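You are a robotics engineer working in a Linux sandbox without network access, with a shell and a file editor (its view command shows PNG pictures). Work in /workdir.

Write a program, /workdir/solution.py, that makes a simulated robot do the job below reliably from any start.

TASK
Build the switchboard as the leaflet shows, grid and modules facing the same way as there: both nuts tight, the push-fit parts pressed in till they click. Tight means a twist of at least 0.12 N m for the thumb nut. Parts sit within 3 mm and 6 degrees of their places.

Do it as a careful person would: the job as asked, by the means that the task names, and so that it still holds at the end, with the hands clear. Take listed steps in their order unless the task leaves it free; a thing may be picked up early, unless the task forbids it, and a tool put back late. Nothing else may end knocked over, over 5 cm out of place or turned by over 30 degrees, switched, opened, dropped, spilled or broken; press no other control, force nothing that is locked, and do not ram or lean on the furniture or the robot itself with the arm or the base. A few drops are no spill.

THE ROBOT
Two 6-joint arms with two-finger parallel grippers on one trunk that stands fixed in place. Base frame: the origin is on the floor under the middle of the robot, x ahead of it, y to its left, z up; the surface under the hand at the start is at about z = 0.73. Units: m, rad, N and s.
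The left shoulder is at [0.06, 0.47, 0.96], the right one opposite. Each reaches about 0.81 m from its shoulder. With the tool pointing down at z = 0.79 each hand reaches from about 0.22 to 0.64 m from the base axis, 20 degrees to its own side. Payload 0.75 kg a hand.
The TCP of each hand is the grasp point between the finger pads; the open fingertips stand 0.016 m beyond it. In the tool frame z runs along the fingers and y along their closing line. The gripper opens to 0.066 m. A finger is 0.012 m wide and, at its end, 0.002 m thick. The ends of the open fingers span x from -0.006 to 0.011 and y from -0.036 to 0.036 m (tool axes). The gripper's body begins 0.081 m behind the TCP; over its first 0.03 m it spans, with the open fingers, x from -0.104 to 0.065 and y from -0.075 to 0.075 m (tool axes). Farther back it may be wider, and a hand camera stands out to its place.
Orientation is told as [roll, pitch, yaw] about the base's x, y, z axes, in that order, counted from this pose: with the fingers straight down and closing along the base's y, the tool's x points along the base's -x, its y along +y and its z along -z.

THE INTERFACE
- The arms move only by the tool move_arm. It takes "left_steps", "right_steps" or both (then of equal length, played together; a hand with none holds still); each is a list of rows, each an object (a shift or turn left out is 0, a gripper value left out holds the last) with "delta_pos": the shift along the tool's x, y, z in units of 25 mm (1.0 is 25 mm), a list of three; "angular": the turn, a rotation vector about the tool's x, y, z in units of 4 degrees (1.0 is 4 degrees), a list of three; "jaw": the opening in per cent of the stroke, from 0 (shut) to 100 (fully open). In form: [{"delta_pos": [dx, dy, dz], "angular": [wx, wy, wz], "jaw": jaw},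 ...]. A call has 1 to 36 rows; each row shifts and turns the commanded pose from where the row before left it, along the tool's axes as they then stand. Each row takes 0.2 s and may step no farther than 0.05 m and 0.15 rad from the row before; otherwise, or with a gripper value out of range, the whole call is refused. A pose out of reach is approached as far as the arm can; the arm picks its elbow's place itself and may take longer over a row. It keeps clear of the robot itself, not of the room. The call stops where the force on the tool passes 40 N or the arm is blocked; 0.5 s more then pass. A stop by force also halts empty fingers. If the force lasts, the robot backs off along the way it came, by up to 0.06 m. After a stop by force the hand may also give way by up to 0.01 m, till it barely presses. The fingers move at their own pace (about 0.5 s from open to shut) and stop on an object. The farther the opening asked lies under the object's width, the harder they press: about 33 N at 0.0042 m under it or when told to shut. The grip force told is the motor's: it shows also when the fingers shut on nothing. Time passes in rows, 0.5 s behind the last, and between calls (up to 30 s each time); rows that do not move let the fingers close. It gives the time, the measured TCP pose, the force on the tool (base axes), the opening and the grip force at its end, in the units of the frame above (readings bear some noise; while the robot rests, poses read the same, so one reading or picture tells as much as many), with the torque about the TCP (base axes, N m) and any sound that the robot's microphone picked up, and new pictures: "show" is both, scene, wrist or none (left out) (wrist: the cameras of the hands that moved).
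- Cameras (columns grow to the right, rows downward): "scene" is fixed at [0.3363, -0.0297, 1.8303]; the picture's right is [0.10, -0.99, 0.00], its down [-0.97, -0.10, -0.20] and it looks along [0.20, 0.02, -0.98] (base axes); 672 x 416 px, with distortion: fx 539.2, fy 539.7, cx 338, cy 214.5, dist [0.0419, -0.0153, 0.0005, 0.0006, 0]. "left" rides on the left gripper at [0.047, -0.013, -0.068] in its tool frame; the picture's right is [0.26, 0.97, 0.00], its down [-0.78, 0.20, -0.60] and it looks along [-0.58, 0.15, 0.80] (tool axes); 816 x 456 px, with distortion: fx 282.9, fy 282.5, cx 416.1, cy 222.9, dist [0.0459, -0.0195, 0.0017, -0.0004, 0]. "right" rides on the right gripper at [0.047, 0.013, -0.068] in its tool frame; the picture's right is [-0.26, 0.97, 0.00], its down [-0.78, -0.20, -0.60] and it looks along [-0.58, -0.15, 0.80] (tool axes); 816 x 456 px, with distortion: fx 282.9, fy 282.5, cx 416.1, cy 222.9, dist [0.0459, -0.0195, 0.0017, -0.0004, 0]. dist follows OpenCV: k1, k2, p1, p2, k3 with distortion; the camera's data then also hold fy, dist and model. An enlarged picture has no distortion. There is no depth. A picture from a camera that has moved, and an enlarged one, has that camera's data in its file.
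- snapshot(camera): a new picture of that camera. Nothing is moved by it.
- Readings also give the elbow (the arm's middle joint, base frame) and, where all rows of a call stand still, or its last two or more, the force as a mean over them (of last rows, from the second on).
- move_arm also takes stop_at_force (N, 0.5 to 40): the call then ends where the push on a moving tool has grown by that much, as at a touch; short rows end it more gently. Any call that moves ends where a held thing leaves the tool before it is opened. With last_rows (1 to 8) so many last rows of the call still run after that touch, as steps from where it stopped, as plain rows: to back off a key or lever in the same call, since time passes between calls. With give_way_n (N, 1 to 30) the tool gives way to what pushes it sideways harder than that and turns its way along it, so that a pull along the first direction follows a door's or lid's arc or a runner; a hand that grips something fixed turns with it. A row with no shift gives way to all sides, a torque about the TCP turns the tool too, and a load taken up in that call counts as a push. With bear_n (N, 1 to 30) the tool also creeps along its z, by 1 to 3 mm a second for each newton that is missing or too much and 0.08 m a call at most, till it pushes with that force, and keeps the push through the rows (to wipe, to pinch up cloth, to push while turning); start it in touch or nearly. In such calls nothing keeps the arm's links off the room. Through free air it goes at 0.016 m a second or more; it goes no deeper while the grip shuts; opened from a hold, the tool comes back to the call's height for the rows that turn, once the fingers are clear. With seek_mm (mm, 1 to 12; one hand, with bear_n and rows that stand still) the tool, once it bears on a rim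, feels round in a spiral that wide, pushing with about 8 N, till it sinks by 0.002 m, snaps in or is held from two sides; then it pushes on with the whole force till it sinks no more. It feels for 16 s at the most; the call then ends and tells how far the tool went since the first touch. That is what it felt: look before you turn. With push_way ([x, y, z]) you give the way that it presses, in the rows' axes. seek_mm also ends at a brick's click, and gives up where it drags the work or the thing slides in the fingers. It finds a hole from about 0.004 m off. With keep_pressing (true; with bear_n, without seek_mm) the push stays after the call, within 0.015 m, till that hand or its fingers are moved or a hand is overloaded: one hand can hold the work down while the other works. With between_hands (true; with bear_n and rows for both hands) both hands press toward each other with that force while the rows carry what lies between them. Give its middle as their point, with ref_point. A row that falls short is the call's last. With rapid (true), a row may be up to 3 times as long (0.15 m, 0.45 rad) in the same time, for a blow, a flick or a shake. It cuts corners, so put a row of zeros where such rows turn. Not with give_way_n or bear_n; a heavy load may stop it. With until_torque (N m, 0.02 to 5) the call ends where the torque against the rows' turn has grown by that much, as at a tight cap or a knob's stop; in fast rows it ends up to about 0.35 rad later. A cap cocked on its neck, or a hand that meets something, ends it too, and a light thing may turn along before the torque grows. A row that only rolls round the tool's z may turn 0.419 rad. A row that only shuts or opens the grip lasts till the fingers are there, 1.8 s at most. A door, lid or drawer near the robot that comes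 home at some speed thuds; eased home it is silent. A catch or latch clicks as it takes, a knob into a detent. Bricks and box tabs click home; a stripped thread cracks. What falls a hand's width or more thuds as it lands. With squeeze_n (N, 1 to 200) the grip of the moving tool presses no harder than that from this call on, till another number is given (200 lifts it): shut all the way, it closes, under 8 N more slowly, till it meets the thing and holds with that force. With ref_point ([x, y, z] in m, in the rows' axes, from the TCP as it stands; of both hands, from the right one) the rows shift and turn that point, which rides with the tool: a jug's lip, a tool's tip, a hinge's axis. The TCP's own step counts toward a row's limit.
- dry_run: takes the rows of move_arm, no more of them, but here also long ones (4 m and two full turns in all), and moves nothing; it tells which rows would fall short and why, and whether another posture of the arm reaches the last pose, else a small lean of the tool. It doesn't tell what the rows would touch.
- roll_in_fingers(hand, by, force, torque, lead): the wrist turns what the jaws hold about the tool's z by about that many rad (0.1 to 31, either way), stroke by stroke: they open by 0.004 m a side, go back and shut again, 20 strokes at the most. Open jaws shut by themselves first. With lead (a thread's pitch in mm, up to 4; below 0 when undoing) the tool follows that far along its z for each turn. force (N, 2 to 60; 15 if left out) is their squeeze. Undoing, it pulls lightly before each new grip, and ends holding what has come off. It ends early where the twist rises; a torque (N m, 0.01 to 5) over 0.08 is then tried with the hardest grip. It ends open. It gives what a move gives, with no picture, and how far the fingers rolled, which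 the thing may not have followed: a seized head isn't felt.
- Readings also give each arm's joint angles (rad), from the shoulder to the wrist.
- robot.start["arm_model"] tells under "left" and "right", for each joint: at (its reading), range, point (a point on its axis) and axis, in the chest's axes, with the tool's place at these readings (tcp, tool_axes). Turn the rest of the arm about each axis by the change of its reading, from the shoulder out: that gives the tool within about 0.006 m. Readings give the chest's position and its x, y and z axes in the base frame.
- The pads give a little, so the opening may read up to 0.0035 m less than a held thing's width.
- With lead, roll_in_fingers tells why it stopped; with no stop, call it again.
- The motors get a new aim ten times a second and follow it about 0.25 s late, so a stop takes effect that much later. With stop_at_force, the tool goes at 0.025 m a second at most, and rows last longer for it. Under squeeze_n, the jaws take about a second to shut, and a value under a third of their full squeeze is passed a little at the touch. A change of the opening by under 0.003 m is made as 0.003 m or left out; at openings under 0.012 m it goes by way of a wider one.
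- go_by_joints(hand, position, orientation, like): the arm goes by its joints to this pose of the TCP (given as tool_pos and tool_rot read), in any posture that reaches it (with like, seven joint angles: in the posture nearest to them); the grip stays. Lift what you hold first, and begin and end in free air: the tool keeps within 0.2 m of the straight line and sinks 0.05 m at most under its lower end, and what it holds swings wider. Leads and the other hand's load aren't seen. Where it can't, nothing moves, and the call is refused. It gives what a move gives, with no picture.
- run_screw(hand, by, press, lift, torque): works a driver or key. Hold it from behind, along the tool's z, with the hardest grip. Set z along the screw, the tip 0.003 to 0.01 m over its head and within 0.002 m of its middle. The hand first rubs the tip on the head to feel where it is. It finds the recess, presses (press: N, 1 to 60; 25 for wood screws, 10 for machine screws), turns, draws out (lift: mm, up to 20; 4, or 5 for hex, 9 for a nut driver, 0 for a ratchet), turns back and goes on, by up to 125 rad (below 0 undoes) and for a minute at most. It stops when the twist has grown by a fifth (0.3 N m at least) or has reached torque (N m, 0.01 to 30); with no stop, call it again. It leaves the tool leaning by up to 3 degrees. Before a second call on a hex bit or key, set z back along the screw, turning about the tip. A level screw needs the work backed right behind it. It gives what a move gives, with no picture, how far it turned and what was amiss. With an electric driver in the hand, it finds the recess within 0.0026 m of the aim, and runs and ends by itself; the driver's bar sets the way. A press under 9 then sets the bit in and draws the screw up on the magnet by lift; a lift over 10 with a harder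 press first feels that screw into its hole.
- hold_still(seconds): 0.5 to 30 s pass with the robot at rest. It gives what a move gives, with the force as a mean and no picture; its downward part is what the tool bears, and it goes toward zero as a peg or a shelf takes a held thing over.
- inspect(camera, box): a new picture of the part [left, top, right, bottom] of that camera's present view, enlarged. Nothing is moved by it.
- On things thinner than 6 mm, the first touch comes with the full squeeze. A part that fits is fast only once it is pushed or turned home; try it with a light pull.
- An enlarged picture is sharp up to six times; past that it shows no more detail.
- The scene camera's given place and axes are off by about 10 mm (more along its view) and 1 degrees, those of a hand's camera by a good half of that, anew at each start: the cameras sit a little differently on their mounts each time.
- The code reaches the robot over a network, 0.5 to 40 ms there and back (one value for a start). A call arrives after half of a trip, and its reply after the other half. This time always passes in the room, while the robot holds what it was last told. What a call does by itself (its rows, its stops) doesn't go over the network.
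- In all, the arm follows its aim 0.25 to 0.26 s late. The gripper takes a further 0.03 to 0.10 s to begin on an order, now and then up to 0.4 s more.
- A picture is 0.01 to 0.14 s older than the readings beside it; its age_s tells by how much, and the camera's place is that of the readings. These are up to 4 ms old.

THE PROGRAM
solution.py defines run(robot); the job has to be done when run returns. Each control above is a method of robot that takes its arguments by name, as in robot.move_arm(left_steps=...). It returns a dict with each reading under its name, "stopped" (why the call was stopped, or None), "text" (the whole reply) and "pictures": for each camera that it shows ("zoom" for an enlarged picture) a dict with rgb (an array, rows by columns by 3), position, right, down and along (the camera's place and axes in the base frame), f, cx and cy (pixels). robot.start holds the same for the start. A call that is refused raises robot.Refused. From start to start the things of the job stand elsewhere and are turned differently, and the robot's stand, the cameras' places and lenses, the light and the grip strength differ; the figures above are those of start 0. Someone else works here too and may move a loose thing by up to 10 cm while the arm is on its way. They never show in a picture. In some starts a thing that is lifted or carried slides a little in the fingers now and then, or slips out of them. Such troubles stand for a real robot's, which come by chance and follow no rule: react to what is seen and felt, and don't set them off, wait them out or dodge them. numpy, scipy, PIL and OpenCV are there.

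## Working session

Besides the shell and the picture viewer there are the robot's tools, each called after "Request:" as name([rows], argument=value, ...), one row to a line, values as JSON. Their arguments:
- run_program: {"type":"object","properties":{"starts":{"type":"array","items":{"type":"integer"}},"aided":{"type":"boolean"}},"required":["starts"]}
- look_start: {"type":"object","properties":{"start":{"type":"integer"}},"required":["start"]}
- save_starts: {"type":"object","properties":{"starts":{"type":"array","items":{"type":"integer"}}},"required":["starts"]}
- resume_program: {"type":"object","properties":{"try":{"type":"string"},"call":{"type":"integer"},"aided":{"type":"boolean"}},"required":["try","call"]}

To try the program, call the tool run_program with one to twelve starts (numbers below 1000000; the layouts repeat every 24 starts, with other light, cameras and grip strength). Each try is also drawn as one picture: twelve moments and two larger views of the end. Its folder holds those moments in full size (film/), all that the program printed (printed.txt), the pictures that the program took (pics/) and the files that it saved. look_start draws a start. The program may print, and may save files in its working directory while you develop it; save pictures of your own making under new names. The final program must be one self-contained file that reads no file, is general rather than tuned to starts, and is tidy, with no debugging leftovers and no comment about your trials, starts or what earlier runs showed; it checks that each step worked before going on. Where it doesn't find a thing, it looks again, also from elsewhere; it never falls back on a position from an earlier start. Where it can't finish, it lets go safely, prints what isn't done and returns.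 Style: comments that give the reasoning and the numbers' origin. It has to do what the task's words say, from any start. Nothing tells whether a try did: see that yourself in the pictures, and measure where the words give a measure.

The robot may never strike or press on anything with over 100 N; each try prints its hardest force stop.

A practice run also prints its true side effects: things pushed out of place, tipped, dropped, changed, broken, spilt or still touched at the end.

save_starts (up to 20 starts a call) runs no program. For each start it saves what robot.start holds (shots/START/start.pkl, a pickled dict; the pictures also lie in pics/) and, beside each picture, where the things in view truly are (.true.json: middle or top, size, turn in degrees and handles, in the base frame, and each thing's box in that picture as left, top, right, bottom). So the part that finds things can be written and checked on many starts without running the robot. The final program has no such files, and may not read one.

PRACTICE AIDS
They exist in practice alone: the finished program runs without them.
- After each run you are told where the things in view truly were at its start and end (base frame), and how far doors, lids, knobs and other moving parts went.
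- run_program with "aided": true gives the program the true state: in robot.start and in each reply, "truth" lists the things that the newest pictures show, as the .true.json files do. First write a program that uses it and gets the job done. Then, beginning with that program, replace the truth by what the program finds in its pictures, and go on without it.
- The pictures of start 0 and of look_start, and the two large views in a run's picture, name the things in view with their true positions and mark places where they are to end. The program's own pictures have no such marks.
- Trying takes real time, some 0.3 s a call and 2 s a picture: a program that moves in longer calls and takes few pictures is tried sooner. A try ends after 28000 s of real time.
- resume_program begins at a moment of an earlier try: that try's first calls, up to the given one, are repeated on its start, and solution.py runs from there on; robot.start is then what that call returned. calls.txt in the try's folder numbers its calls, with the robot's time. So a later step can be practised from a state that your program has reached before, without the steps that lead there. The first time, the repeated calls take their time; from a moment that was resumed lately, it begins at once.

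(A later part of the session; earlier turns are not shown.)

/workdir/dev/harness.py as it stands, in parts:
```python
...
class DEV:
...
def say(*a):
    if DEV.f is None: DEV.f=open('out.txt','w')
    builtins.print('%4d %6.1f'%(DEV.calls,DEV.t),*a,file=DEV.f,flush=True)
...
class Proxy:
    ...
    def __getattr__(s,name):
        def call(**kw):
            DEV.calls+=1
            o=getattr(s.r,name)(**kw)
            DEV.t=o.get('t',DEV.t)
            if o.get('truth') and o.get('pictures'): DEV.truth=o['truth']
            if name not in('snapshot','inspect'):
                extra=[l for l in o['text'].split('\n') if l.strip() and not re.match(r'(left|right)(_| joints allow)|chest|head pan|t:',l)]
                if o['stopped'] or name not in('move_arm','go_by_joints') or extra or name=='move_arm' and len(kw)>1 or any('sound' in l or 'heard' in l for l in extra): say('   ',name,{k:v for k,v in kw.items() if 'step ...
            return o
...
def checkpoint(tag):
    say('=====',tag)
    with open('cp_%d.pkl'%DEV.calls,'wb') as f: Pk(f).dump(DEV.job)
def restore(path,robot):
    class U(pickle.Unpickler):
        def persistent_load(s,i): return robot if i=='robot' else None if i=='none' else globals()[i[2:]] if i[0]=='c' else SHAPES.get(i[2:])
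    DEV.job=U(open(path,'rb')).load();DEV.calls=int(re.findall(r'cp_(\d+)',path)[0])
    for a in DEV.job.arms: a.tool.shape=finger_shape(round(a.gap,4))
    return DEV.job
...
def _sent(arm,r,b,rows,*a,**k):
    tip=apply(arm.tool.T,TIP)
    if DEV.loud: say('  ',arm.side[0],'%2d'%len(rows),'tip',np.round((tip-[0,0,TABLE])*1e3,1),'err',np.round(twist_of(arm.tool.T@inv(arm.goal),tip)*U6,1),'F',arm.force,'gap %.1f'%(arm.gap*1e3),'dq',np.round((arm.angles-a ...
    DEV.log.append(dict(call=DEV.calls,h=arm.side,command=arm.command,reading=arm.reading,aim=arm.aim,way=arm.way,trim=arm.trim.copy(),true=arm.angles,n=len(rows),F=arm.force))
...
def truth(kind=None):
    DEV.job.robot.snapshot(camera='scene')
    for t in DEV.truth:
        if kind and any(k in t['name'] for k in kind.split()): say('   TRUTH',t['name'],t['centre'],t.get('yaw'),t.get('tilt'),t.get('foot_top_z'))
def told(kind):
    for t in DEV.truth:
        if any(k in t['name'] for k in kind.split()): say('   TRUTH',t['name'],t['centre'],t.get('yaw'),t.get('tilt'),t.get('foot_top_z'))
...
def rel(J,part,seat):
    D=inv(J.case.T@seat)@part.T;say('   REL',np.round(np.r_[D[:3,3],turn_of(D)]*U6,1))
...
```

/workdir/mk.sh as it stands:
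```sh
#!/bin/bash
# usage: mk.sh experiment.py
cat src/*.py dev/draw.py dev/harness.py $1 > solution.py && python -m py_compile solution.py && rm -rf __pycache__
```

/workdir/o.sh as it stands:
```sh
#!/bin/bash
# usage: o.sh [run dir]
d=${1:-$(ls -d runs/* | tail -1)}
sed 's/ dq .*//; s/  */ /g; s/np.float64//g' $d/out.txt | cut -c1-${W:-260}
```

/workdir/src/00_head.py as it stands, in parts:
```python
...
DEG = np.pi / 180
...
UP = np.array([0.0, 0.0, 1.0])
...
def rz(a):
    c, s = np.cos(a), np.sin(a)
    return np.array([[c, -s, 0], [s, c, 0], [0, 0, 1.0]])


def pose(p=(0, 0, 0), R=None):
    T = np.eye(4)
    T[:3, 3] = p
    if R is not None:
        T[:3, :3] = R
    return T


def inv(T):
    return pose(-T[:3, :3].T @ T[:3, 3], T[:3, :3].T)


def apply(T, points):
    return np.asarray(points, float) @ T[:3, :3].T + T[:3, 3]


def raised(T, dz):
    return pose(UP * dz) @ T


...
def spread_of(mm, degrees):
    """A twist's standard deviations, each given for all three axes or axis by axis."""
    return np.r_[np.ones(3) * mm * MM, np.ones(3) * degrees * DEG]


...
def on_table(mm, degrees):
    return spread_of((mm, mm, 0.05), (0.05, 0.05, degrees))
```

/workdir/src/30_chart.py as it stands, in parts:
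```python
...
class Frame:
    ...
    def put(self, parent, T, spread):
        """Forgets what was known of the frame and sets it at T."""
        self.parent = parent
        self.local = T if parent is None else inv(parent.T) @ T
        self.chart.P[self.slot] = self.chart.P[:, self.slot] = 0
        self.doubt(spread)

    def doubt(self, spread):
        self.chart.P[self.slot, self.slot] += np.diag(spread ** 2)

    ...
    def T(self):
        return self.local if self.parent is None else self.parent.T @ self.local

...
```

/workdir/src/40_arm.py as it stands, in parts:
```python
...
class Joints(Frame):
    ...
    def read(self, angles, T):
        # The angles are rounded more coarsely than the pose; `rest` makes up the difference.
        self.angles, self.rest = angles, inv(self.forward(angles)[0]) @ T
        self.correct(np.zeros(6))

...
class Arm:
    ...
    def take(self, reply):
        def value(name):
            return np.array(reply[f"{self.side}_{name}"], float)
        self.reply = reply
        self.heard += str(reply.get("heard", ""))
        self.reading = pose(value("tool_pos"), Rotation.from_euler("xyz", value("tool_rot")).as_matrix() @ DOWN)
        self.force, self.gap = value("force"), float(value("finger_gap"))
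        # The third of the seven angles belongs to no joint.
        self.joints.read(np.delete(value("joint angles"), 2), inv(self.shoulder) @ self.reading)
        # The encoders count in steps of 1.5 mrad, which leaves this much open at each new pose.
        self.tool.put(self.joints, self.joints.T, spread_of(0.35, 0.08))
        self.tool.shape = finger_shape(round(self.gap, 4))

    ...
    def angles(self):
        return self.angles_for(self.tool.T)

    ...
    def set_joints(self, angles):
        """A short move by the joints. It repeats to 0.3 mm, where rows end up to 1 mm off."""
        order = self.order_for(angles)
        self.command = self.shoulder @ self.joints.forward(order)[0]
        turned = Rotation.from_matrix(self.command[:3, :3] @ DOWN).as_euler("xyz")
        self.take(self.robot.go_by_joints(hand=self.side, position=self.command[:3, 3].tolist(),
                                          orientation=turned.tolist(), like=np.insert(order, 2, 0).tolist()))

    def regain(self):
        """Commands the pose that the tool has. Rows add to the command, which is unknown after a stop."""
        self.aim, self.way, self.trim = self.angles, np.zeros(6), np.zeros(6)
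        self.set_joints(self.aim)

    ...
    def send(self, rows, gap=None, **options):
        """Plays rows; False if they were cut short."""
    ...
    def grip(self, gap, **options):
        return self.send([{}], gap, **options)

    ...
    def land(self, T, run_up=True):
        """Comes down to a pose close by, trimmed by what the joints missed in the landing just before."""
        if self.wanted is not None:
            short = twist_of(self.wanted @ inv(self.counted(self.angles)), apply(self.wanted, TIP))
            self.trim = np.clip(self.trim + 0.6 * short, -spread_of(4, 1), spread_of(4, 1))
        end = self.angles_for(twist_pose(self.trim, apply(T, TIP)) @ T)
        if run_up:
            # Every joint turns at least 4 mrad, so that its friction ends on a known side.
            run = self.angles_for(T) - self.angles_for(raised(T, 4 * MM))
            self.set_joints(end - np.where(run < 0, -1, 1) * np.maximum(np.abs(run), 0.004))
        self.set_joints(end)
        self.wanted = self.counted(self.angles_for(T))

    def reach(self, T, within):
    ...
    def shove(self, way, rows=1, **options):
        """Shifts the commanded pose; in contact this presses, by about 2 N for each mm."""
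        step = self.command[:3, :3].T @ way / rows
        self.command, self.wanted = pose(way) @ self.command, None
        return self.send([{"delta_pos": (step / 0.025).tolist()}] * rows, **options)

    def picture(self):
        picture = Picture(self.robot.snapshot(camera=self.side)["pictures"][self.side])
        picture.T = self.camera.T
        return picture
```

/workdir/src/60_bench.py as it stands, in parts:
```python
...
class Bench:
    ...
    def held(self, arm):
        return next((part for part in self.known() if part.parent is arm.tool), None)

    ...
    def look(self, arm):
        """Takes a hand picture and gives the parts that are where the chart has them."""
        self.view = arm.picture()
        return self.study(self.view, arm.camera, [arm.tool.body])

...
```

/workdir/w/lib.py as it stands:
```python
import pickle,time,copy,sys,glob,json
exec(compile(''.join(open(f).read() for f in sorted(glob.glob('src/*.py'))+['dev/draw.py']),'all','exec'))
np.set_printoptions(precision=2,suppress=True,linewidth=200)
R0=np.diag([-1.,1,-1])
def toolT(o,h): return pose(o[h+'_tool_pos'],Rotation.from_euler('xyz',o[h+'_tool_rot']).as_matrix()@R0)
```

```bash
cd /workdir && python - <<'EOF'
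s=open('src/40_arm.py').read()
s=s.replace('''        self.set_joints(end)
        self.wanted''','''        self.set_joints(end)
        self.rest()
        self.wanted''')
s=s.replace('''    def regain(self):''','''    def rest(self):
        """The joints creep on for 0.3 s after a move, and pictures are up to 0.14 s old."""
        self.take(self.robot.hold_still(seconds=0.5))

    def regain(self):''')
s=s.replace('''    def picture(self):''','''    def roll(self, angle, pace=0.4, **options):
        """Turns the last joint alone, clockwise as seen from above."""
        rows = int(abs(angle) / pace) + 1
        self.command = self.command @ pose(R=rz(angle))
        self.aim = self.aim + np.r_[np.zeros(5), self.sign * angle]
        return self.send([{"angular": [0, 0, angle / rows / (4 * DEG)]}] * rows, **options)

    def picture(self):''')
s=s.replace('''self.force, self.gap = value("force"), float(value("finger_gap"))''','''self.force, self.torque, self.gap = value("force"), value("torque"), float(value("finger_gap"))''')
open('src/40_arm.py','w').write(s)
s=open('dev/harness.py').read()
s=s.replace("name not in('move_arm','go_by_joints') or","name not in('move_arm','go_by_joints','hold_still') or")
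s=s.replace("'F',arm.force,","'F',arm.force,'Tz',arm.torque[2],")
open('dev/harness.py','w').write(s)
EOF
cat dev/e2.py - > w/e.py <<'EOF'
def main(robot):
    J=restore('/workdir/runs/021_start28/cp_445.pkl',robot);a=J.arms[1];part=J.held(a);seat=J.to_do[0][1]
    a.shove(-UP*.003,2);J.look(a);rel(J,part,seat);told('nut')
    a.grip(.026);part.put(J.case,J.case.T@raised(seat,.004),spread_of((.5,.5,2),.1))
    def state():
        part.doubt(spread_of((.2,.2,1),.1));J.case.doubt(on_table(1,.5))
        J.look(a);rel(J,part,seat);say([(t['centre'],t['yaw'],t['tilt'],t['foot_top_z'],{k:v for k,v in t.items() if k not in('name','centre','size','yaw','tilt','foot_top_z')}) for t in DEV.truth if 'nut' in t['name'] and t['centre'][2]>.76 or 'case' in t['name']]);say('tip',(apply(inv(J.case.T@seat),apply(a.tool.T,[0,0,.016])))*1e3,a.angles)
    state()
    for i in range(8):
        a.roll(-2.8-a.sign*a.aim[5])
        a.grip(0,squeeze_n=10)
        ok=a.roll(5.6,until_torque=.06);say('roll ended',a.angles[5],a.reply['stopped'])
        if not ok: break
        a.grip(.026);state()
    checkpoint('snug');state()
EOF
./mk.sh w/e.py
```

```text
(no output)
```

Request:
resume_program(try="021_start28", call=445, aided=true)

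```text
start 28: the program ran to its end; ended at 513 s after 39 calls; force stops 0; side effects: bd nut1 is still touched; picture: runs/022_start28/film.png
truly, at the start (base frame, m): switchboard case middle [0.625, -0.007, 0.755], turned -97.0 degrees; module grid middle [0.703, 0.224, 0.737], turned -92.0 degrees; red terminal bar middle [0.471, 0.031, 0.738], turned -67.0 degrees; black terminal bar middle [0.489, -0.053, 0.738], turned -108.0 degrees; thumb nut middle [0.412, -0.045, 0.735], turned -93.0 degrees; thumb nut middle [0.46, -0.162, 0.735], turned -67.0 degrees; pilot module middle [0.588, -0.263, 0.746], turned -98.0 degrees; switch module middle [0.568, 0.352, 0.747], turned -105.0 degrees; switch module middle [0.499, 0.223, 0.747], turned -64.0 degrees; fan regulator middle [0.554, -0.182, 0.749], turned -81.0 degrees; fuse module middle [0.544, -0.316, 0.746], turned -111.0 degrees; switch module middle [0.567, 0.2, 0.747], turned -116.0 degrees; outlet module middle [0.479, 0.298, 0.745], turned -121.0 degrees; outlet module middle [0.493, 0.138, 0.745], turned -78.0 degrees; switch module middle [0.559, 0.133, 0.747], turned -98.0 degrees; regulator knob middle [0.389, -0.241, 0.737], turned -82.0 degrees
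truly, at the end (base frame, m): switchboard case middle [0.347, 0.004, 0.755], turned -92.0 degrees; module grid middle [0.347, 0.004, 0.773], turned -92.0 degrees; red terminal bar middle [0.375, 0.003, 0.748], turned -92.0 degrees; black terminal bar middle [0.319, 0.005, 0.748], turned -92.0 degrees; thumb nut middle [0.388, -0.155, 0.735], turned -124.0 degrees; thumb nut middle [0.344, -0.082, 0.775], turned -52.0 degrees; pilot module middle [0.588, -0.263, 0.746], turned -98.0 degrees; switch module middle [0.561, 0.387, 0.747], turned -59.0 degrees; switch module middle [0.304, 0.183, 0.747], turned -60.0 degrees; fan regulator middle [0.554, -0.182, 0.749], turned -81.0 degrees; fuse module middle [0.544, -0.316, 0.746], turned -111.0 degrees; switch module middle [0.324, 0.264, 0.747], turned -28.0 degrees; outlet module middle [0.423, 0.286, 0.745], turned -60.0 degrees; outlet module middle [0.404, 0.185, 0.745], turned -30.0 degrees; switch module middle [0.461, 0.365, 0.747], turned -59.0 degrees; regulator knob middle [0.389, -0.241, 0.737], turned -82.0 degrees
```

```bash
cd /workdir && W=300 ./o.sh | grep -v '^left\|^chest'
```

```text
 446 438.8 r 2 tip [347.2 -87.6 46.4] err [-0.4 -0.4 -8. -0.4 0.1 0.1] F [ 1.2 -1.4 4.6] Tz 0.0 gap 14.0
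 447 438.8 look [-0. -0.1 0.1 0. 0. -0. ] cas:71 gri:33 reg:91 nut:77 nut:59 HELD [ -0.9 -0.6 19.6 -1.2 2.4 -30.3]
 447 438.8 REL [ -0.5 0.6 3.2 -0.5 -0.3 120.2]
 447 438.8 TRUTH thumb nut [0.388, -0.155, 0.735] -124.0 0 [0.73, 0.741]
 447 438.8 TRUTH thumb nut [0.347, -0.079, 0.78] -57.0 0 [0.775, 0.786]
 448 439.9 r 1 tip [346.6 -86. 45.9] err [-1.1 1.2 -8.4 0.2 0.3 0.1] F [0.5 0.7 1.3] Tz 0.05 gap 26.0
 449 439.9 look [ 0.1 0. 0.2 -0. -0. -0. ] cas:74 gri:45 reg:91 red:55 nut:80 nut:80
 449 439.9 REL [-0.2 0.4 4.6 -0. -0. -0. ]
 449 439.9 [([0.348, 0.007, 0.755], -90.0, 0, [0.73, 0.781], {}), ([0.347, -0.079, 0.78], -57.0, 0, [0.775, 0.786], {})]
 449 439.9 tip [-1.37 -0.79 6.51] [ 0.9 0.64 1.54 0.04 0.92 -0.15]
 450 442.2 r 7 tip [350.6 -83.3 43.8] err [ -2.2 -1.3 -10.9 -0.2 0.4 -0.5] F [-0.7 -1.5 0.8] Tz -0.04 gap 26.0
 451 443.7 move_arm {'squeeze_n': 10} | None | 
 451 443.7 r 1 tip [351.2 -82.8 43.7] err [ -1.7 -0.9 -11. -0.2 0.2 0.3] F [-0.2 1.5 0.3] Tz 0.0 gap 15.6
 452 447.1 move_arm {'until_torque': 0.06} | None | 
 452 447.1 r 14 tip [348.9 -84.6 43. ] err [ -1.9 -4.5 -11.6 -0.9 0.6 1. ] F [-2.1 -5.4 2.3] Tz 0.02 gap 14.6
 452 447.1 roll ended 2.7806815237504807 None
 453 448.0 r 1 tip [348.3 -84.2 43.3] err [ -2.6 -4. -11.4 -0.7 0.7 0.2] F [-1.4 -0.4 0.9] Tz 0.04 gap 25.5
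 454 448.0 look [ 0. 0. -0.1 -0. 0. 0. ] cas:76 gri:45 bla:64 nut:64
 454 448.0 REL [-0.2 0.3 4.1 -0. -0. -0. ]
 454 448.0 [([0.348, 0.006, 0.755], -91.0, 0, [0.73, 0.781], {}), ([0.346, -0.08, 0.78], 4.0, 0, [0.774, 0.785], {})]
 454 448.0 tip [ 3.59 -1.63 3.25] [0.9 0.64 1.55 0.04 0.93 2.79]
 455 451.5 r 14 tip [350. -83.8 43.1] err [ -2.9 -1.9 -11.4 -0.5 0.4 -0.3] F [-0.4 -1.7 0. ] Tz -0.02 gap 25.5
 456 453.1 move_arm {'squeeze_n': 10} | None | 
 456 453.1 r 1 tip [350.3 -83.5 42.9] err [ -2.5 -1.6 -11.6 -0.4 0.3 0.3] F [1. 0.1 3. ] Tz -0.01 gap 14.8
 457 458.4 move_arm {'until_torque': 0.06} | None | 
 457 458.4 r 14 tip [348. -84.1 42.5] err [ -2.9 -4. -12.1 -0.7 0.6 0.9] F [-3. -4.6 1.2] Tz 0.03 gap 14.6
 457 458.4 roll ended 2.780593012558354 None
 458 459.4 r 1 tip [347.9 -83.9 42.5] err [ -3. -3.7 -12.1 -0.7 0.6 0.5] F [-0.7 -1.7 0. ] Tz 0.01 gap 25.5
 459 459.4 look [ 0.1 0.2 -0.1 -0. 0. 0. ] cas:76 gri:44 bla:62 nut:66
 459 459.4 REL [ 0. 0.1 3.2 -0. -0. 0. ]
 459 459.4 [([0.347, 0.004, 0.755], -92.0, 0, [0.73, 0.781], {}), ([0.345, -0.082, 0.779], 50.0, 0, [0.773, 0.784], {})]
 459 459.4 tip [ 1.77 -0.66 2.38] [0.9 0.64 1.55 0.04 0.92 2.79]
 460 462.9 r 14 tip [350.3 -84.1 42.4] err [ -2.6 -2.2 -12.1 -0.4 0.5 -0.4] F [ 0.3 -0.2 0.7] Tz -0.01 gap 25.5
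 461 464.4 move_arm {'squeeze_n': 10} | None | 
 461 464.4 r 1 tip [350.4 -84.1 42.4] err [ -2.5 -2.3 -12.1 -0.3 0.4 0.3] F [1. 0.6 0.6] Tz -0.01 gap 14.8
 462 470.2 move_arm {'until_torque': 0.06} | None | 
 462 470.2 r 14 tip [348.5 -82.4 42.5] err [ -2.4 -2.2 -12.1 -0.3 0.3 1.2] F [ 0.8 -0.3 -0.1] Tz 0.03 gap 14.3
 462 470.2 roll ended 2.776653883053963 None
 463 471.1 r 1 tip [347.6 -83.5 42.3] err [ -3.4 -3.3 -12.2 -0.8 0.7 0.5] F [-1.1 -1.4 0.6] Tz -0.02 gap 26.5
 464 471.1 look [-0. 0. 0. 0. 0. 0.] cas:84 gri:44 bla:62 nut:69
 464 471.1 REL [ 0.1 0. 2.2 -0. -0. 0. ]
 464 471.1 [([0.347, 0.004, 0.755], -92.0, 0, [0.73, 0.781], {}), ([0.345, -0.082, 0.778], 95.0, 0, [0.773, 0.784], {})]
 464 471.1 tip [ 1.46 -1.06 2.41] [0.9 0.64 1.55 0.04 0.92 2.79]
 465 474.7 r 14 tip [350.3 -84.1 42.5] err [ -2.7 -2.2 -12. -0.4 0.5 -0.4] F [ 0.1 -0.6 0.1] Tz 0.0 gap 26.5
 466 476.4 move_arm {'squeeze_n': 10} | None | 
 466 476.4 r 1 tip [350.5 -84.1 42.5] err [ -2.4 -2.2 -12. -0.3 0.4 0.3] F [1.3 0.7 1.2] Tz 0.0 gap 14.8
 467 481.4 move_arm {'until_torque': 0.06} | None | 
 467 481.4 r 14 tip [347.9 -82.8 42.5] err [ -3. -2.6 -12. -0.5 0.6 1. ] F [-0.8 -0.9 -0.9] Tz 0.03 gap 14.3
 467 481.4 roll ended 2.780268027723029 None
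 468 482.7 r 1 tip [347.9 -82.7 42.5] err [ -3. -2.4 -12. -0.5 0.5 0.5] F [-0.6 -1.6 0.5] Tz 0.07 gap 26.5
 469 482.7 look [ 0. 0. -0.1 -0. 0. 0. ] cas:78 gri:43 bla:63 nut:72
 469 482.7 REL [ 0.2 -0.1 1.3 -0. -0. 0. ]
 469 482.7 [([0.347, 0.004, 0.755], -92.0, 0, [0.73, 0.781], {}), ([0.344, -0.082, 0.777], 139.0, 0, [0.772, 0.783], {})]
 469 482.7 tip [ 0.29 -0.04 2.44] [0.9 0.64 1.55 0.04 0.92 2.79]
 470 486.2 r 14 tip [350.2 -84.3 42.5] err [ -2.8 -2.4 -12. -0.4 0.6 -0.7] F [ 0.2 0.2 -0.1] Tz 0.0 gap 26.5
 471 487.8 move_arm {'squeeze_n': 10} | None | 
 471 487.8 r 1 tip [350.3 -84.1 42.5] err [ -2.6 -2.3 -12. -0.4 0.5 0.1] F [ 0.4 -1. 1.9] Tz 0.02 gap 14.8
 472 492.3 move_arm {'until_torque': 0.06} | None | 
 472 492.3 r 14 tip [347.6 -82.2 42.2] err [ -3.3 -2. -12.4 -0.4 0.5 1.1] F [ 1.3 0.3 -0.1] Tz -0.03 gap 14.3
 472 492.3 roll ended 2.7781749152338477 None
 473 493.1 r 1 tip [347.6 -82.2 42.2] err [ -3.3 -2. -12.4 -0.4 0.5 0.5] F [ 0.5 -0.7 -0.3] Tz 0.02 gap 26.5
 474 493.1 look [ 0. 0. -0. -0. 0. 0.] cas:83 gri:45 bla:64 nut:71
 474 493.1 REL [ 0.3 -0.1 0.6 -0. -0. 0. ]
 474 493.1 [([0.347, 0.004, 0.755], -92.0, 0, [0.73, 0.781], {}), ([0.344, -0.082, 0.777], -176.0, 0, [0.771, 0.782], {})]
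 474 493.1 tip [-0.25 0.09 2.12] [0.9 0.64 1.55 0.04 0.92 2.79]
 475 496.6 r 14 tip [349.4 -83.8 42.1] err [ -3.5 -2. -12.4 -0.4 0.6 -0.2] F [-0.5 -1. 0.9] Tz 0.01 gap 26.5
 476 498.2 move_arm {'squeeze_n': 10} | None | 
 476 498.2 r 1 tip [349.9 -84.1 42.1] err [ -3.1 -2.3 -12.4 -0.5 0.6 0.1] F [-1.2 -1.6 0.3] Tz -0.02 gap 14.6
 477 502.3 move_arm {'until_torque': 0.06} | None | 
 477 502.3 r 14 tip [347.7 -82. 42.1] err [ -3.1 -1.8 -12.4 -0.4 0.4 1.3] F [1.9 1.7 0.7] Tz 0.02 gap 14.3
 477 502.3 roll ended 2.777866473922538 None
 478 503.3 r 1 tip [348. -81.7 42.1] err [ -2.9 -1.5 -12.4 -0.4 0.3 0.4] F [2.3 2.8 0.1] Tz 0.05 gap 26.5
 479 503.3 look [-0. -0. -0.1 -0. -0. -0. ] cas:84 gri:43 bla:64 nut:71
 479 503.3 REL [ 0.4 -0.1 -0.1 -0.1 -0. 0. ]
 479 503.3 [([0.347, 0.004, 0.755], -92.0, 0, [0.73, 0.781], {}), ([0.344, -0.082, 0.776], -130.0, 0, [0.771, 0.782], {})]
 479 503.3 tip [-0.62 0.3 2.05] [0.91 0.64 1.55 0.03 0.92 2.8 ]
 480 506.9 r 14 tip [349.4 -84. 42. ] err [ -3.5 -2.1 -12.5 -0.5 0.6 0. ] F [-0.1 0.5 0.2] Tz 0.02 gap 26.5
 481 508.4 move_arm {'squeeze_n': 10} | None | 
 481 508.4 r 1 tip [349.7 -84.2 41.9] err [ -3.2 -2.4 -12.6 -0.5 0.6 0.2] F [1.5 0.7 0.8] Tz 0.02 gap 14.8
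 482 512.7 move_arm {'until_torque': 0.06} | stopped in row 14 (right hand): the torque grew by the amount asked; the commanded pose is now the measured one | stopped in row 14 (right hand): the torque grew by the amount asked; the commanded pose is now the measured one
 483 513.4 r 14 tip [345.1 -80.7 41.9] err [-0.1 -0. -0. -0. -0. 0.3] F [-0.1 0.9 0.8] Tz 0.0 gap 14.3
 483 513.4 roll ended 2.2775770347586586 None
 483 513.4 ===== snug
 484 513.4 look [-0.1 -0.1 0.3 0. -0. -0. ] cas:73 gri:28 reg:92 nut:72
 484 513.4 REL [ 0.5 -0. -0.8 -0.1 -0. 0. ]
 484 513.4 [([0.347, 0.004, 0.755], -92.0, 0, [0.73, 0.781], {}), ([0.344, -0.082, 0.775], -52.0, 0, [0.77, 0.781], {})]
 484 513.4 tip [-1.76 -0.52 2.15] [0.91 0.64 1.55 0.04 0.91 2.28]
 484 513.4 ===== end
 484 513.4 real 83 s, cpu 2 s
```

```bash
cd /workdir && cat dev/e2.py - > w/e.py <<'EOF'
def main(robot):
    J=restore('/workdir/runs/022_start28/cp_483.pkl',robot);a=J.arms[1];seat=J.to_do[0][1];DEV.loud=False
    def tr():
        J.robot.snapshot(camera='right');return [(t['centre'],t['yaw']) for t in DEV.truth if 'nut' in t['name'] and t['centre'][2]>.76 or 'case' in t['name']]
    a.grip(.026);a.roll(-2.3);say(tr())
    for sq in 10,20,200:
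        a.grip(0,squeeze_n=sq);say('grip',a.reply['right_grasp_force'],a.gap)
        for i in range(12):
            a.roll(.01 if i<6 else .05);say('lag %.1f'%((a.aim[5]-a.angles[5])*1e3),'q %.3f'%a.angles[5],a.torque,a.force,tr() if i%3==2 else '')
        a.grip(.026);say(tr())
EOF
./mk.sh w/e.py
```

```text
(no output)
```

Request:
resume_program(try="022_start28", call=483, aided=true)

```text
start 28: the program ran to its end; ended at 551 s after 60 calls; force stops 0; side effects: none; picture: runs/023_start28/film.png
truly, at the start (base frame, m): switchboard case middle [0.625, -0.007, 0.755], turned -97.0 degrees; module grid middle [0.703, 0.224, 0.737], turned -92.0 degrees; red terminal bar middle [0.471, 0.031, 0.738], turned -67.0 degrees; black terminal bar middle [0.489, -0.053, 0.738], turned -108.0 degrees; thumb nut middle [0.412, -0.045, 0.735], turned -93.0 degrees; thumb nut middle [0.46, -0.162, 0.735], turned -67.0 degrees; pilot module middle [0.588, -0.263, 0.746], turned -98.0 degrees; switch module middle [0.568, 0.352, 0.747], turned -105.0 degrees; switch module middle [0.499, 0.223, 0.747], turned -64.0 degrees; fan regulator middle [0.554, -0.182, 0.749], turned -81.0 degrees; fuse module middle [0.544, -0.316, 0.746], turned -111.0 degrees; switch module middle [0.567, 0.2, 0.747], turned -116.0 degrees; outlet module middle [0.479, 0.298, 0.745], turned -121.0 degrees; outlet module middle [0.493, 0.138, 0.745], turned -78.0 degrees; switch module middle [0.559, 0.133, 0.747], turned -98.0 degrees; regulator knob middle [0.389, -0.241, 0.737], turned -82.0 degrees
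truly, at the end (base frame, m): switchboard case middle [0.346, 0.004, 0.755], turned -92.0 degrees; module grid middle [0.346, 0.005, 0.773], turned -92.0 degrees; red terminal bar middle [0.374, 0.003, 0.748], turned -92.0 degrees; black terminal bar middle [0.318, 0.005, 0.748], turned -92.0 degrees; thumb nut middle [0.388, -0.155, 0.735], turned -124.0 degrees; thumb nut middle [0.343, -0.082, 0.775], turned -67.0 degrees; pilot module middle [0.588, -0.263, 0.746], turned -98.0 degrees; switch module middle [0.561, 0.387, 0.747], turned -59.0 degrees; switch module middle [0.304, 0.183, 0.747], turned -60.0 degrees; fan regulator middle [0.554, -0.182, 0.749], turned -81.0 degrees; fuse module middle [0.544, -0.316, 0.746], turned -111.0 degrees; switch module middle [0.324, 0.264, 0.747], turned -28.0 degrees; outlet module middle [0.423, 0.286, 0.745], turned -60.0 degrees; outlet module middle [0.404, 0.185, 0.745], turned -30.0 degrees; switch module middle [0.461, 0.365, 0.747], turned -59.0 degrees; regulator knob middle [0.389, -0.241, 0.737], turned -82.0 degrees
```

```bash
cd /workdir && W=300 ./o.sh | grep -v '^left\|^chest'
```

```text
 486 516.3 [([0.347, 0.004, 0.755], -92.0), ([0.344, -0.082, 0.775], -52.0)]
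 487 518.0 move_arm {'squeeze_n': 10} | None | 
 487 518.0 grip 8.1 0.0151
 488 518.7 lag 10.1 q -0.018 [ 0.03 -0.08 0.05] [-1. -1.9 -0.4] 
 489 519.5 lag 8.6 q -0.007 [ 0.04 -0.09 0.08] [-0.8 -1.5 -0.6] 
 491 520.2 lag 10.6 q 0.001 [-0.02 -0.07 0.04] [-1.3 -1.2 0. ] [([0.347, 0.004, 0.755], -92.0), ([0.343, -0.082, 0.775], -53.0)]
 492 521.0 lag 11.4 q 0.010 [ 0.02 -0.13 0.07] [-0.9 -2.5 -0.5] 
 493 521.8 lag 10.0 q 0.022 [ 0.01 -0.06 0.04] [ 0.7 -1.4 1. ] 
 495 522.5 lag 8.5 q 0.033 [ 0.05 -0.11 0.07] [-1.3 -2.1 0.4] [([0.347, 0.004, 0.755], -92.0), ([0.343, -0.082, 0.775], -53.0)]
 496 523.3 lag 6.1 q 0.086 [-0.04 0.01 0.07] [ 1.2 -1.5 -0.5] 
 497 524.0 lag 10.6 q 0.131 [-0.03 -0.08 0.05] [-0.5 -1.8 -0.2] 
 499 524.8 lag 7.9 q 0.184 [-0.04 -0.04 0.07] [ 0.8 -1.1 -0.4] [([0.347, 0.004, 0.755], -92.0), ([0.343, -0.082, 0.775], -53.0)]
 500 525.6 lag 8.4 q 0.233 [-0.07 -0.04 0.02] [ 0.6 -1.5 -0.2] 
 501 526.3 lag 7.4 q 0.284 [-0.08 -0.02 0.04] [ 1. -1.3 0.2] 
 503 527.1 lag 7.8 q 0.334 [-0.07 0.02 0.03] [ 1.1 -1. 0. ] [([0.347, 0.004, 0.755], -92.0), ([0.343, -0.082, 0.775], -53.0)]
 505 527.9 [([0.347, 0.004, 0.755], -92.0), ([0.343, -0.082, 0.775], -53.0)]
 506 529.1 move_arm {'squeeze_n': 20} | None | 
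 506 529.1 grip 17.5 0.0151
 507 529.8 lag 15.1 q 0.337 [-0.04 -0.16 0.02] [1.2 0.2 0.7] 
 508 530.6 lag 12.3 q 0.349 [-0.08 -0.13 0.06] [ 1.5 -1. 0.6] 
 510 531.3 lag 9.3 q 0.363 [-0.06 -0.12 0.05] [ 0.6 -2.8 -0.4] [([0.346, 0.004, 0.755], -92.0), ([0.343, -0.082, 0.775], -53.0)]
 511 532.1 lag 8.8 q 0.373 [-0.01 -0.13 0.05] [ 0.2 -1.8 -0.6] 
 512 532.9 lag 14.7 q 0.377 [-0.04 -0.09 0.04] [-0.3 -1.6 -0.7] 
 514 533.6 lag 13.4 q 0.388 [-0.04 -0.14 0.07] [ 0.4 -1.4 0.2] [([0.346, 0.004, 0.755], -92.0), ([0.343, -0.082, 0.775], -53.0)]
 515 534.4 lag 10.3 q 0.442 [-0.09 -0.06 0.02] [ 0.1 -1. 0.9] 
 516 535.2 lag 6.1 q 0.496 [-0.09 -0.07 0. ] [ 0.5 -0.9 -0.1] 
 518 535.9 lag 8.8 q 0.543 [-0.1 -0.07 -0.01] [ 0.9 -1.9 -0.3] [([0.346, 0.004, 0.755], -92.0), ([0.343, -0.082, 0.775], -53.0)]
 519 536.8 lag 5.4 q 0.596 [-0.13 0. 0.02] [ 1.2 -0.8 -0.1] 
 520 537.6 lag 14.2 q 0.638 [-0.15 -0.06 0.07] [ 1.5 0.2 -0.5] 
 522 538.3 lag 13.9 q 0.688 [-0.15 0.01 0.16] [ 2. -0.5 0.6] [([0.346, 0.004, 0.755], -92.0), ([0.343, -0.082, 0.775], -54.0)]
 524 539.1 [([0.346, 0.004, 0.755], -92.0), ([0.343, -0.082, 0.775], -54.0)]
 525 540.1 move_arm {'squeeze_n': 200} | None | 
 525 540.1 grip 32.9 0.014
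 526 540.8 lag 12.3 q 0.700 [-0.04 -0.04 0.05] [ 1. -0.3 0. ] 
 527 541.6 lag 18.4 q 0.703 [-0.18 -0.14 0.12] [-0.1 -0.7 0.3] 
 529 542.3 lag 13.1 q 0.719 [-0.09 -0.17 0.14] [-1. -2.5 0.1] [([0.346, 0.004, 0.755], -92.0), ([0.343, -0.082, 0.775], -55.0)]
 530 543.1 lag 15.7 q 0.726 [-0.27 -0.1 0.12] [-0.4 -0.8 1.2] 
 531 543.9 lag 20.3 q 0.731 [-0.05 -0.17 0.12] [-0.1 -1.7 0.3] 
 533 544.6 lag 17.7 q 0.744 [-0.15 -0.15 0.14] [ 0.6 -0.6 -0.1] [([0.346, 0.004, 0.755], -92.0), ([0.343, -0.082, 0.775], -57.0)]
 534 545.6 lag 16.9 q 0.795 [-0.27 -0.1 0.15] [-0.5 -1. 0.2] 
 535 546.4 lag 17.6 q 0.844 [-0.24 -0.12 0.21] [-0.6 -2.5 0.7] 
 537 547.2 lag 27.3 q 0.885 [-0.19 -0.14 0.26] [-0.5 -1.8 -0.9] [([0.346, 0.004, 0.755], -92.0), ([0.343, -0.082, 0.775], -64.0)]
 538 548.0 lag 29.6 q 0.932 [-0.19 -0.12 0.25] [-0.8 -2. 0.4] 
 539 549.0 lag 27.0 q 0.985 [-0.16 -0.14 0.31] [ 0.1 -0.6 0.5] 
 541 549.7 lag 31.0 q 1.031 [-0.17 -0.12 0.29] [ 1.1 -1.1 0.5] [([0.346, 0.004, 0.755], -92.0), ([0.343, -0.082, 0.775], -67.0)]
 543 550.9 [([0.346, 0.004, 0.755], -92.0), ([0.343, -0.082, 0.775], -67.0)]
 543 550.9 ===== end
 543 550.9 real 55 s, cpu 1 s
```

```bash
cd /workdir && python w/show.py 021_start28 400,447 1 2
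```

```text
(no output)
```

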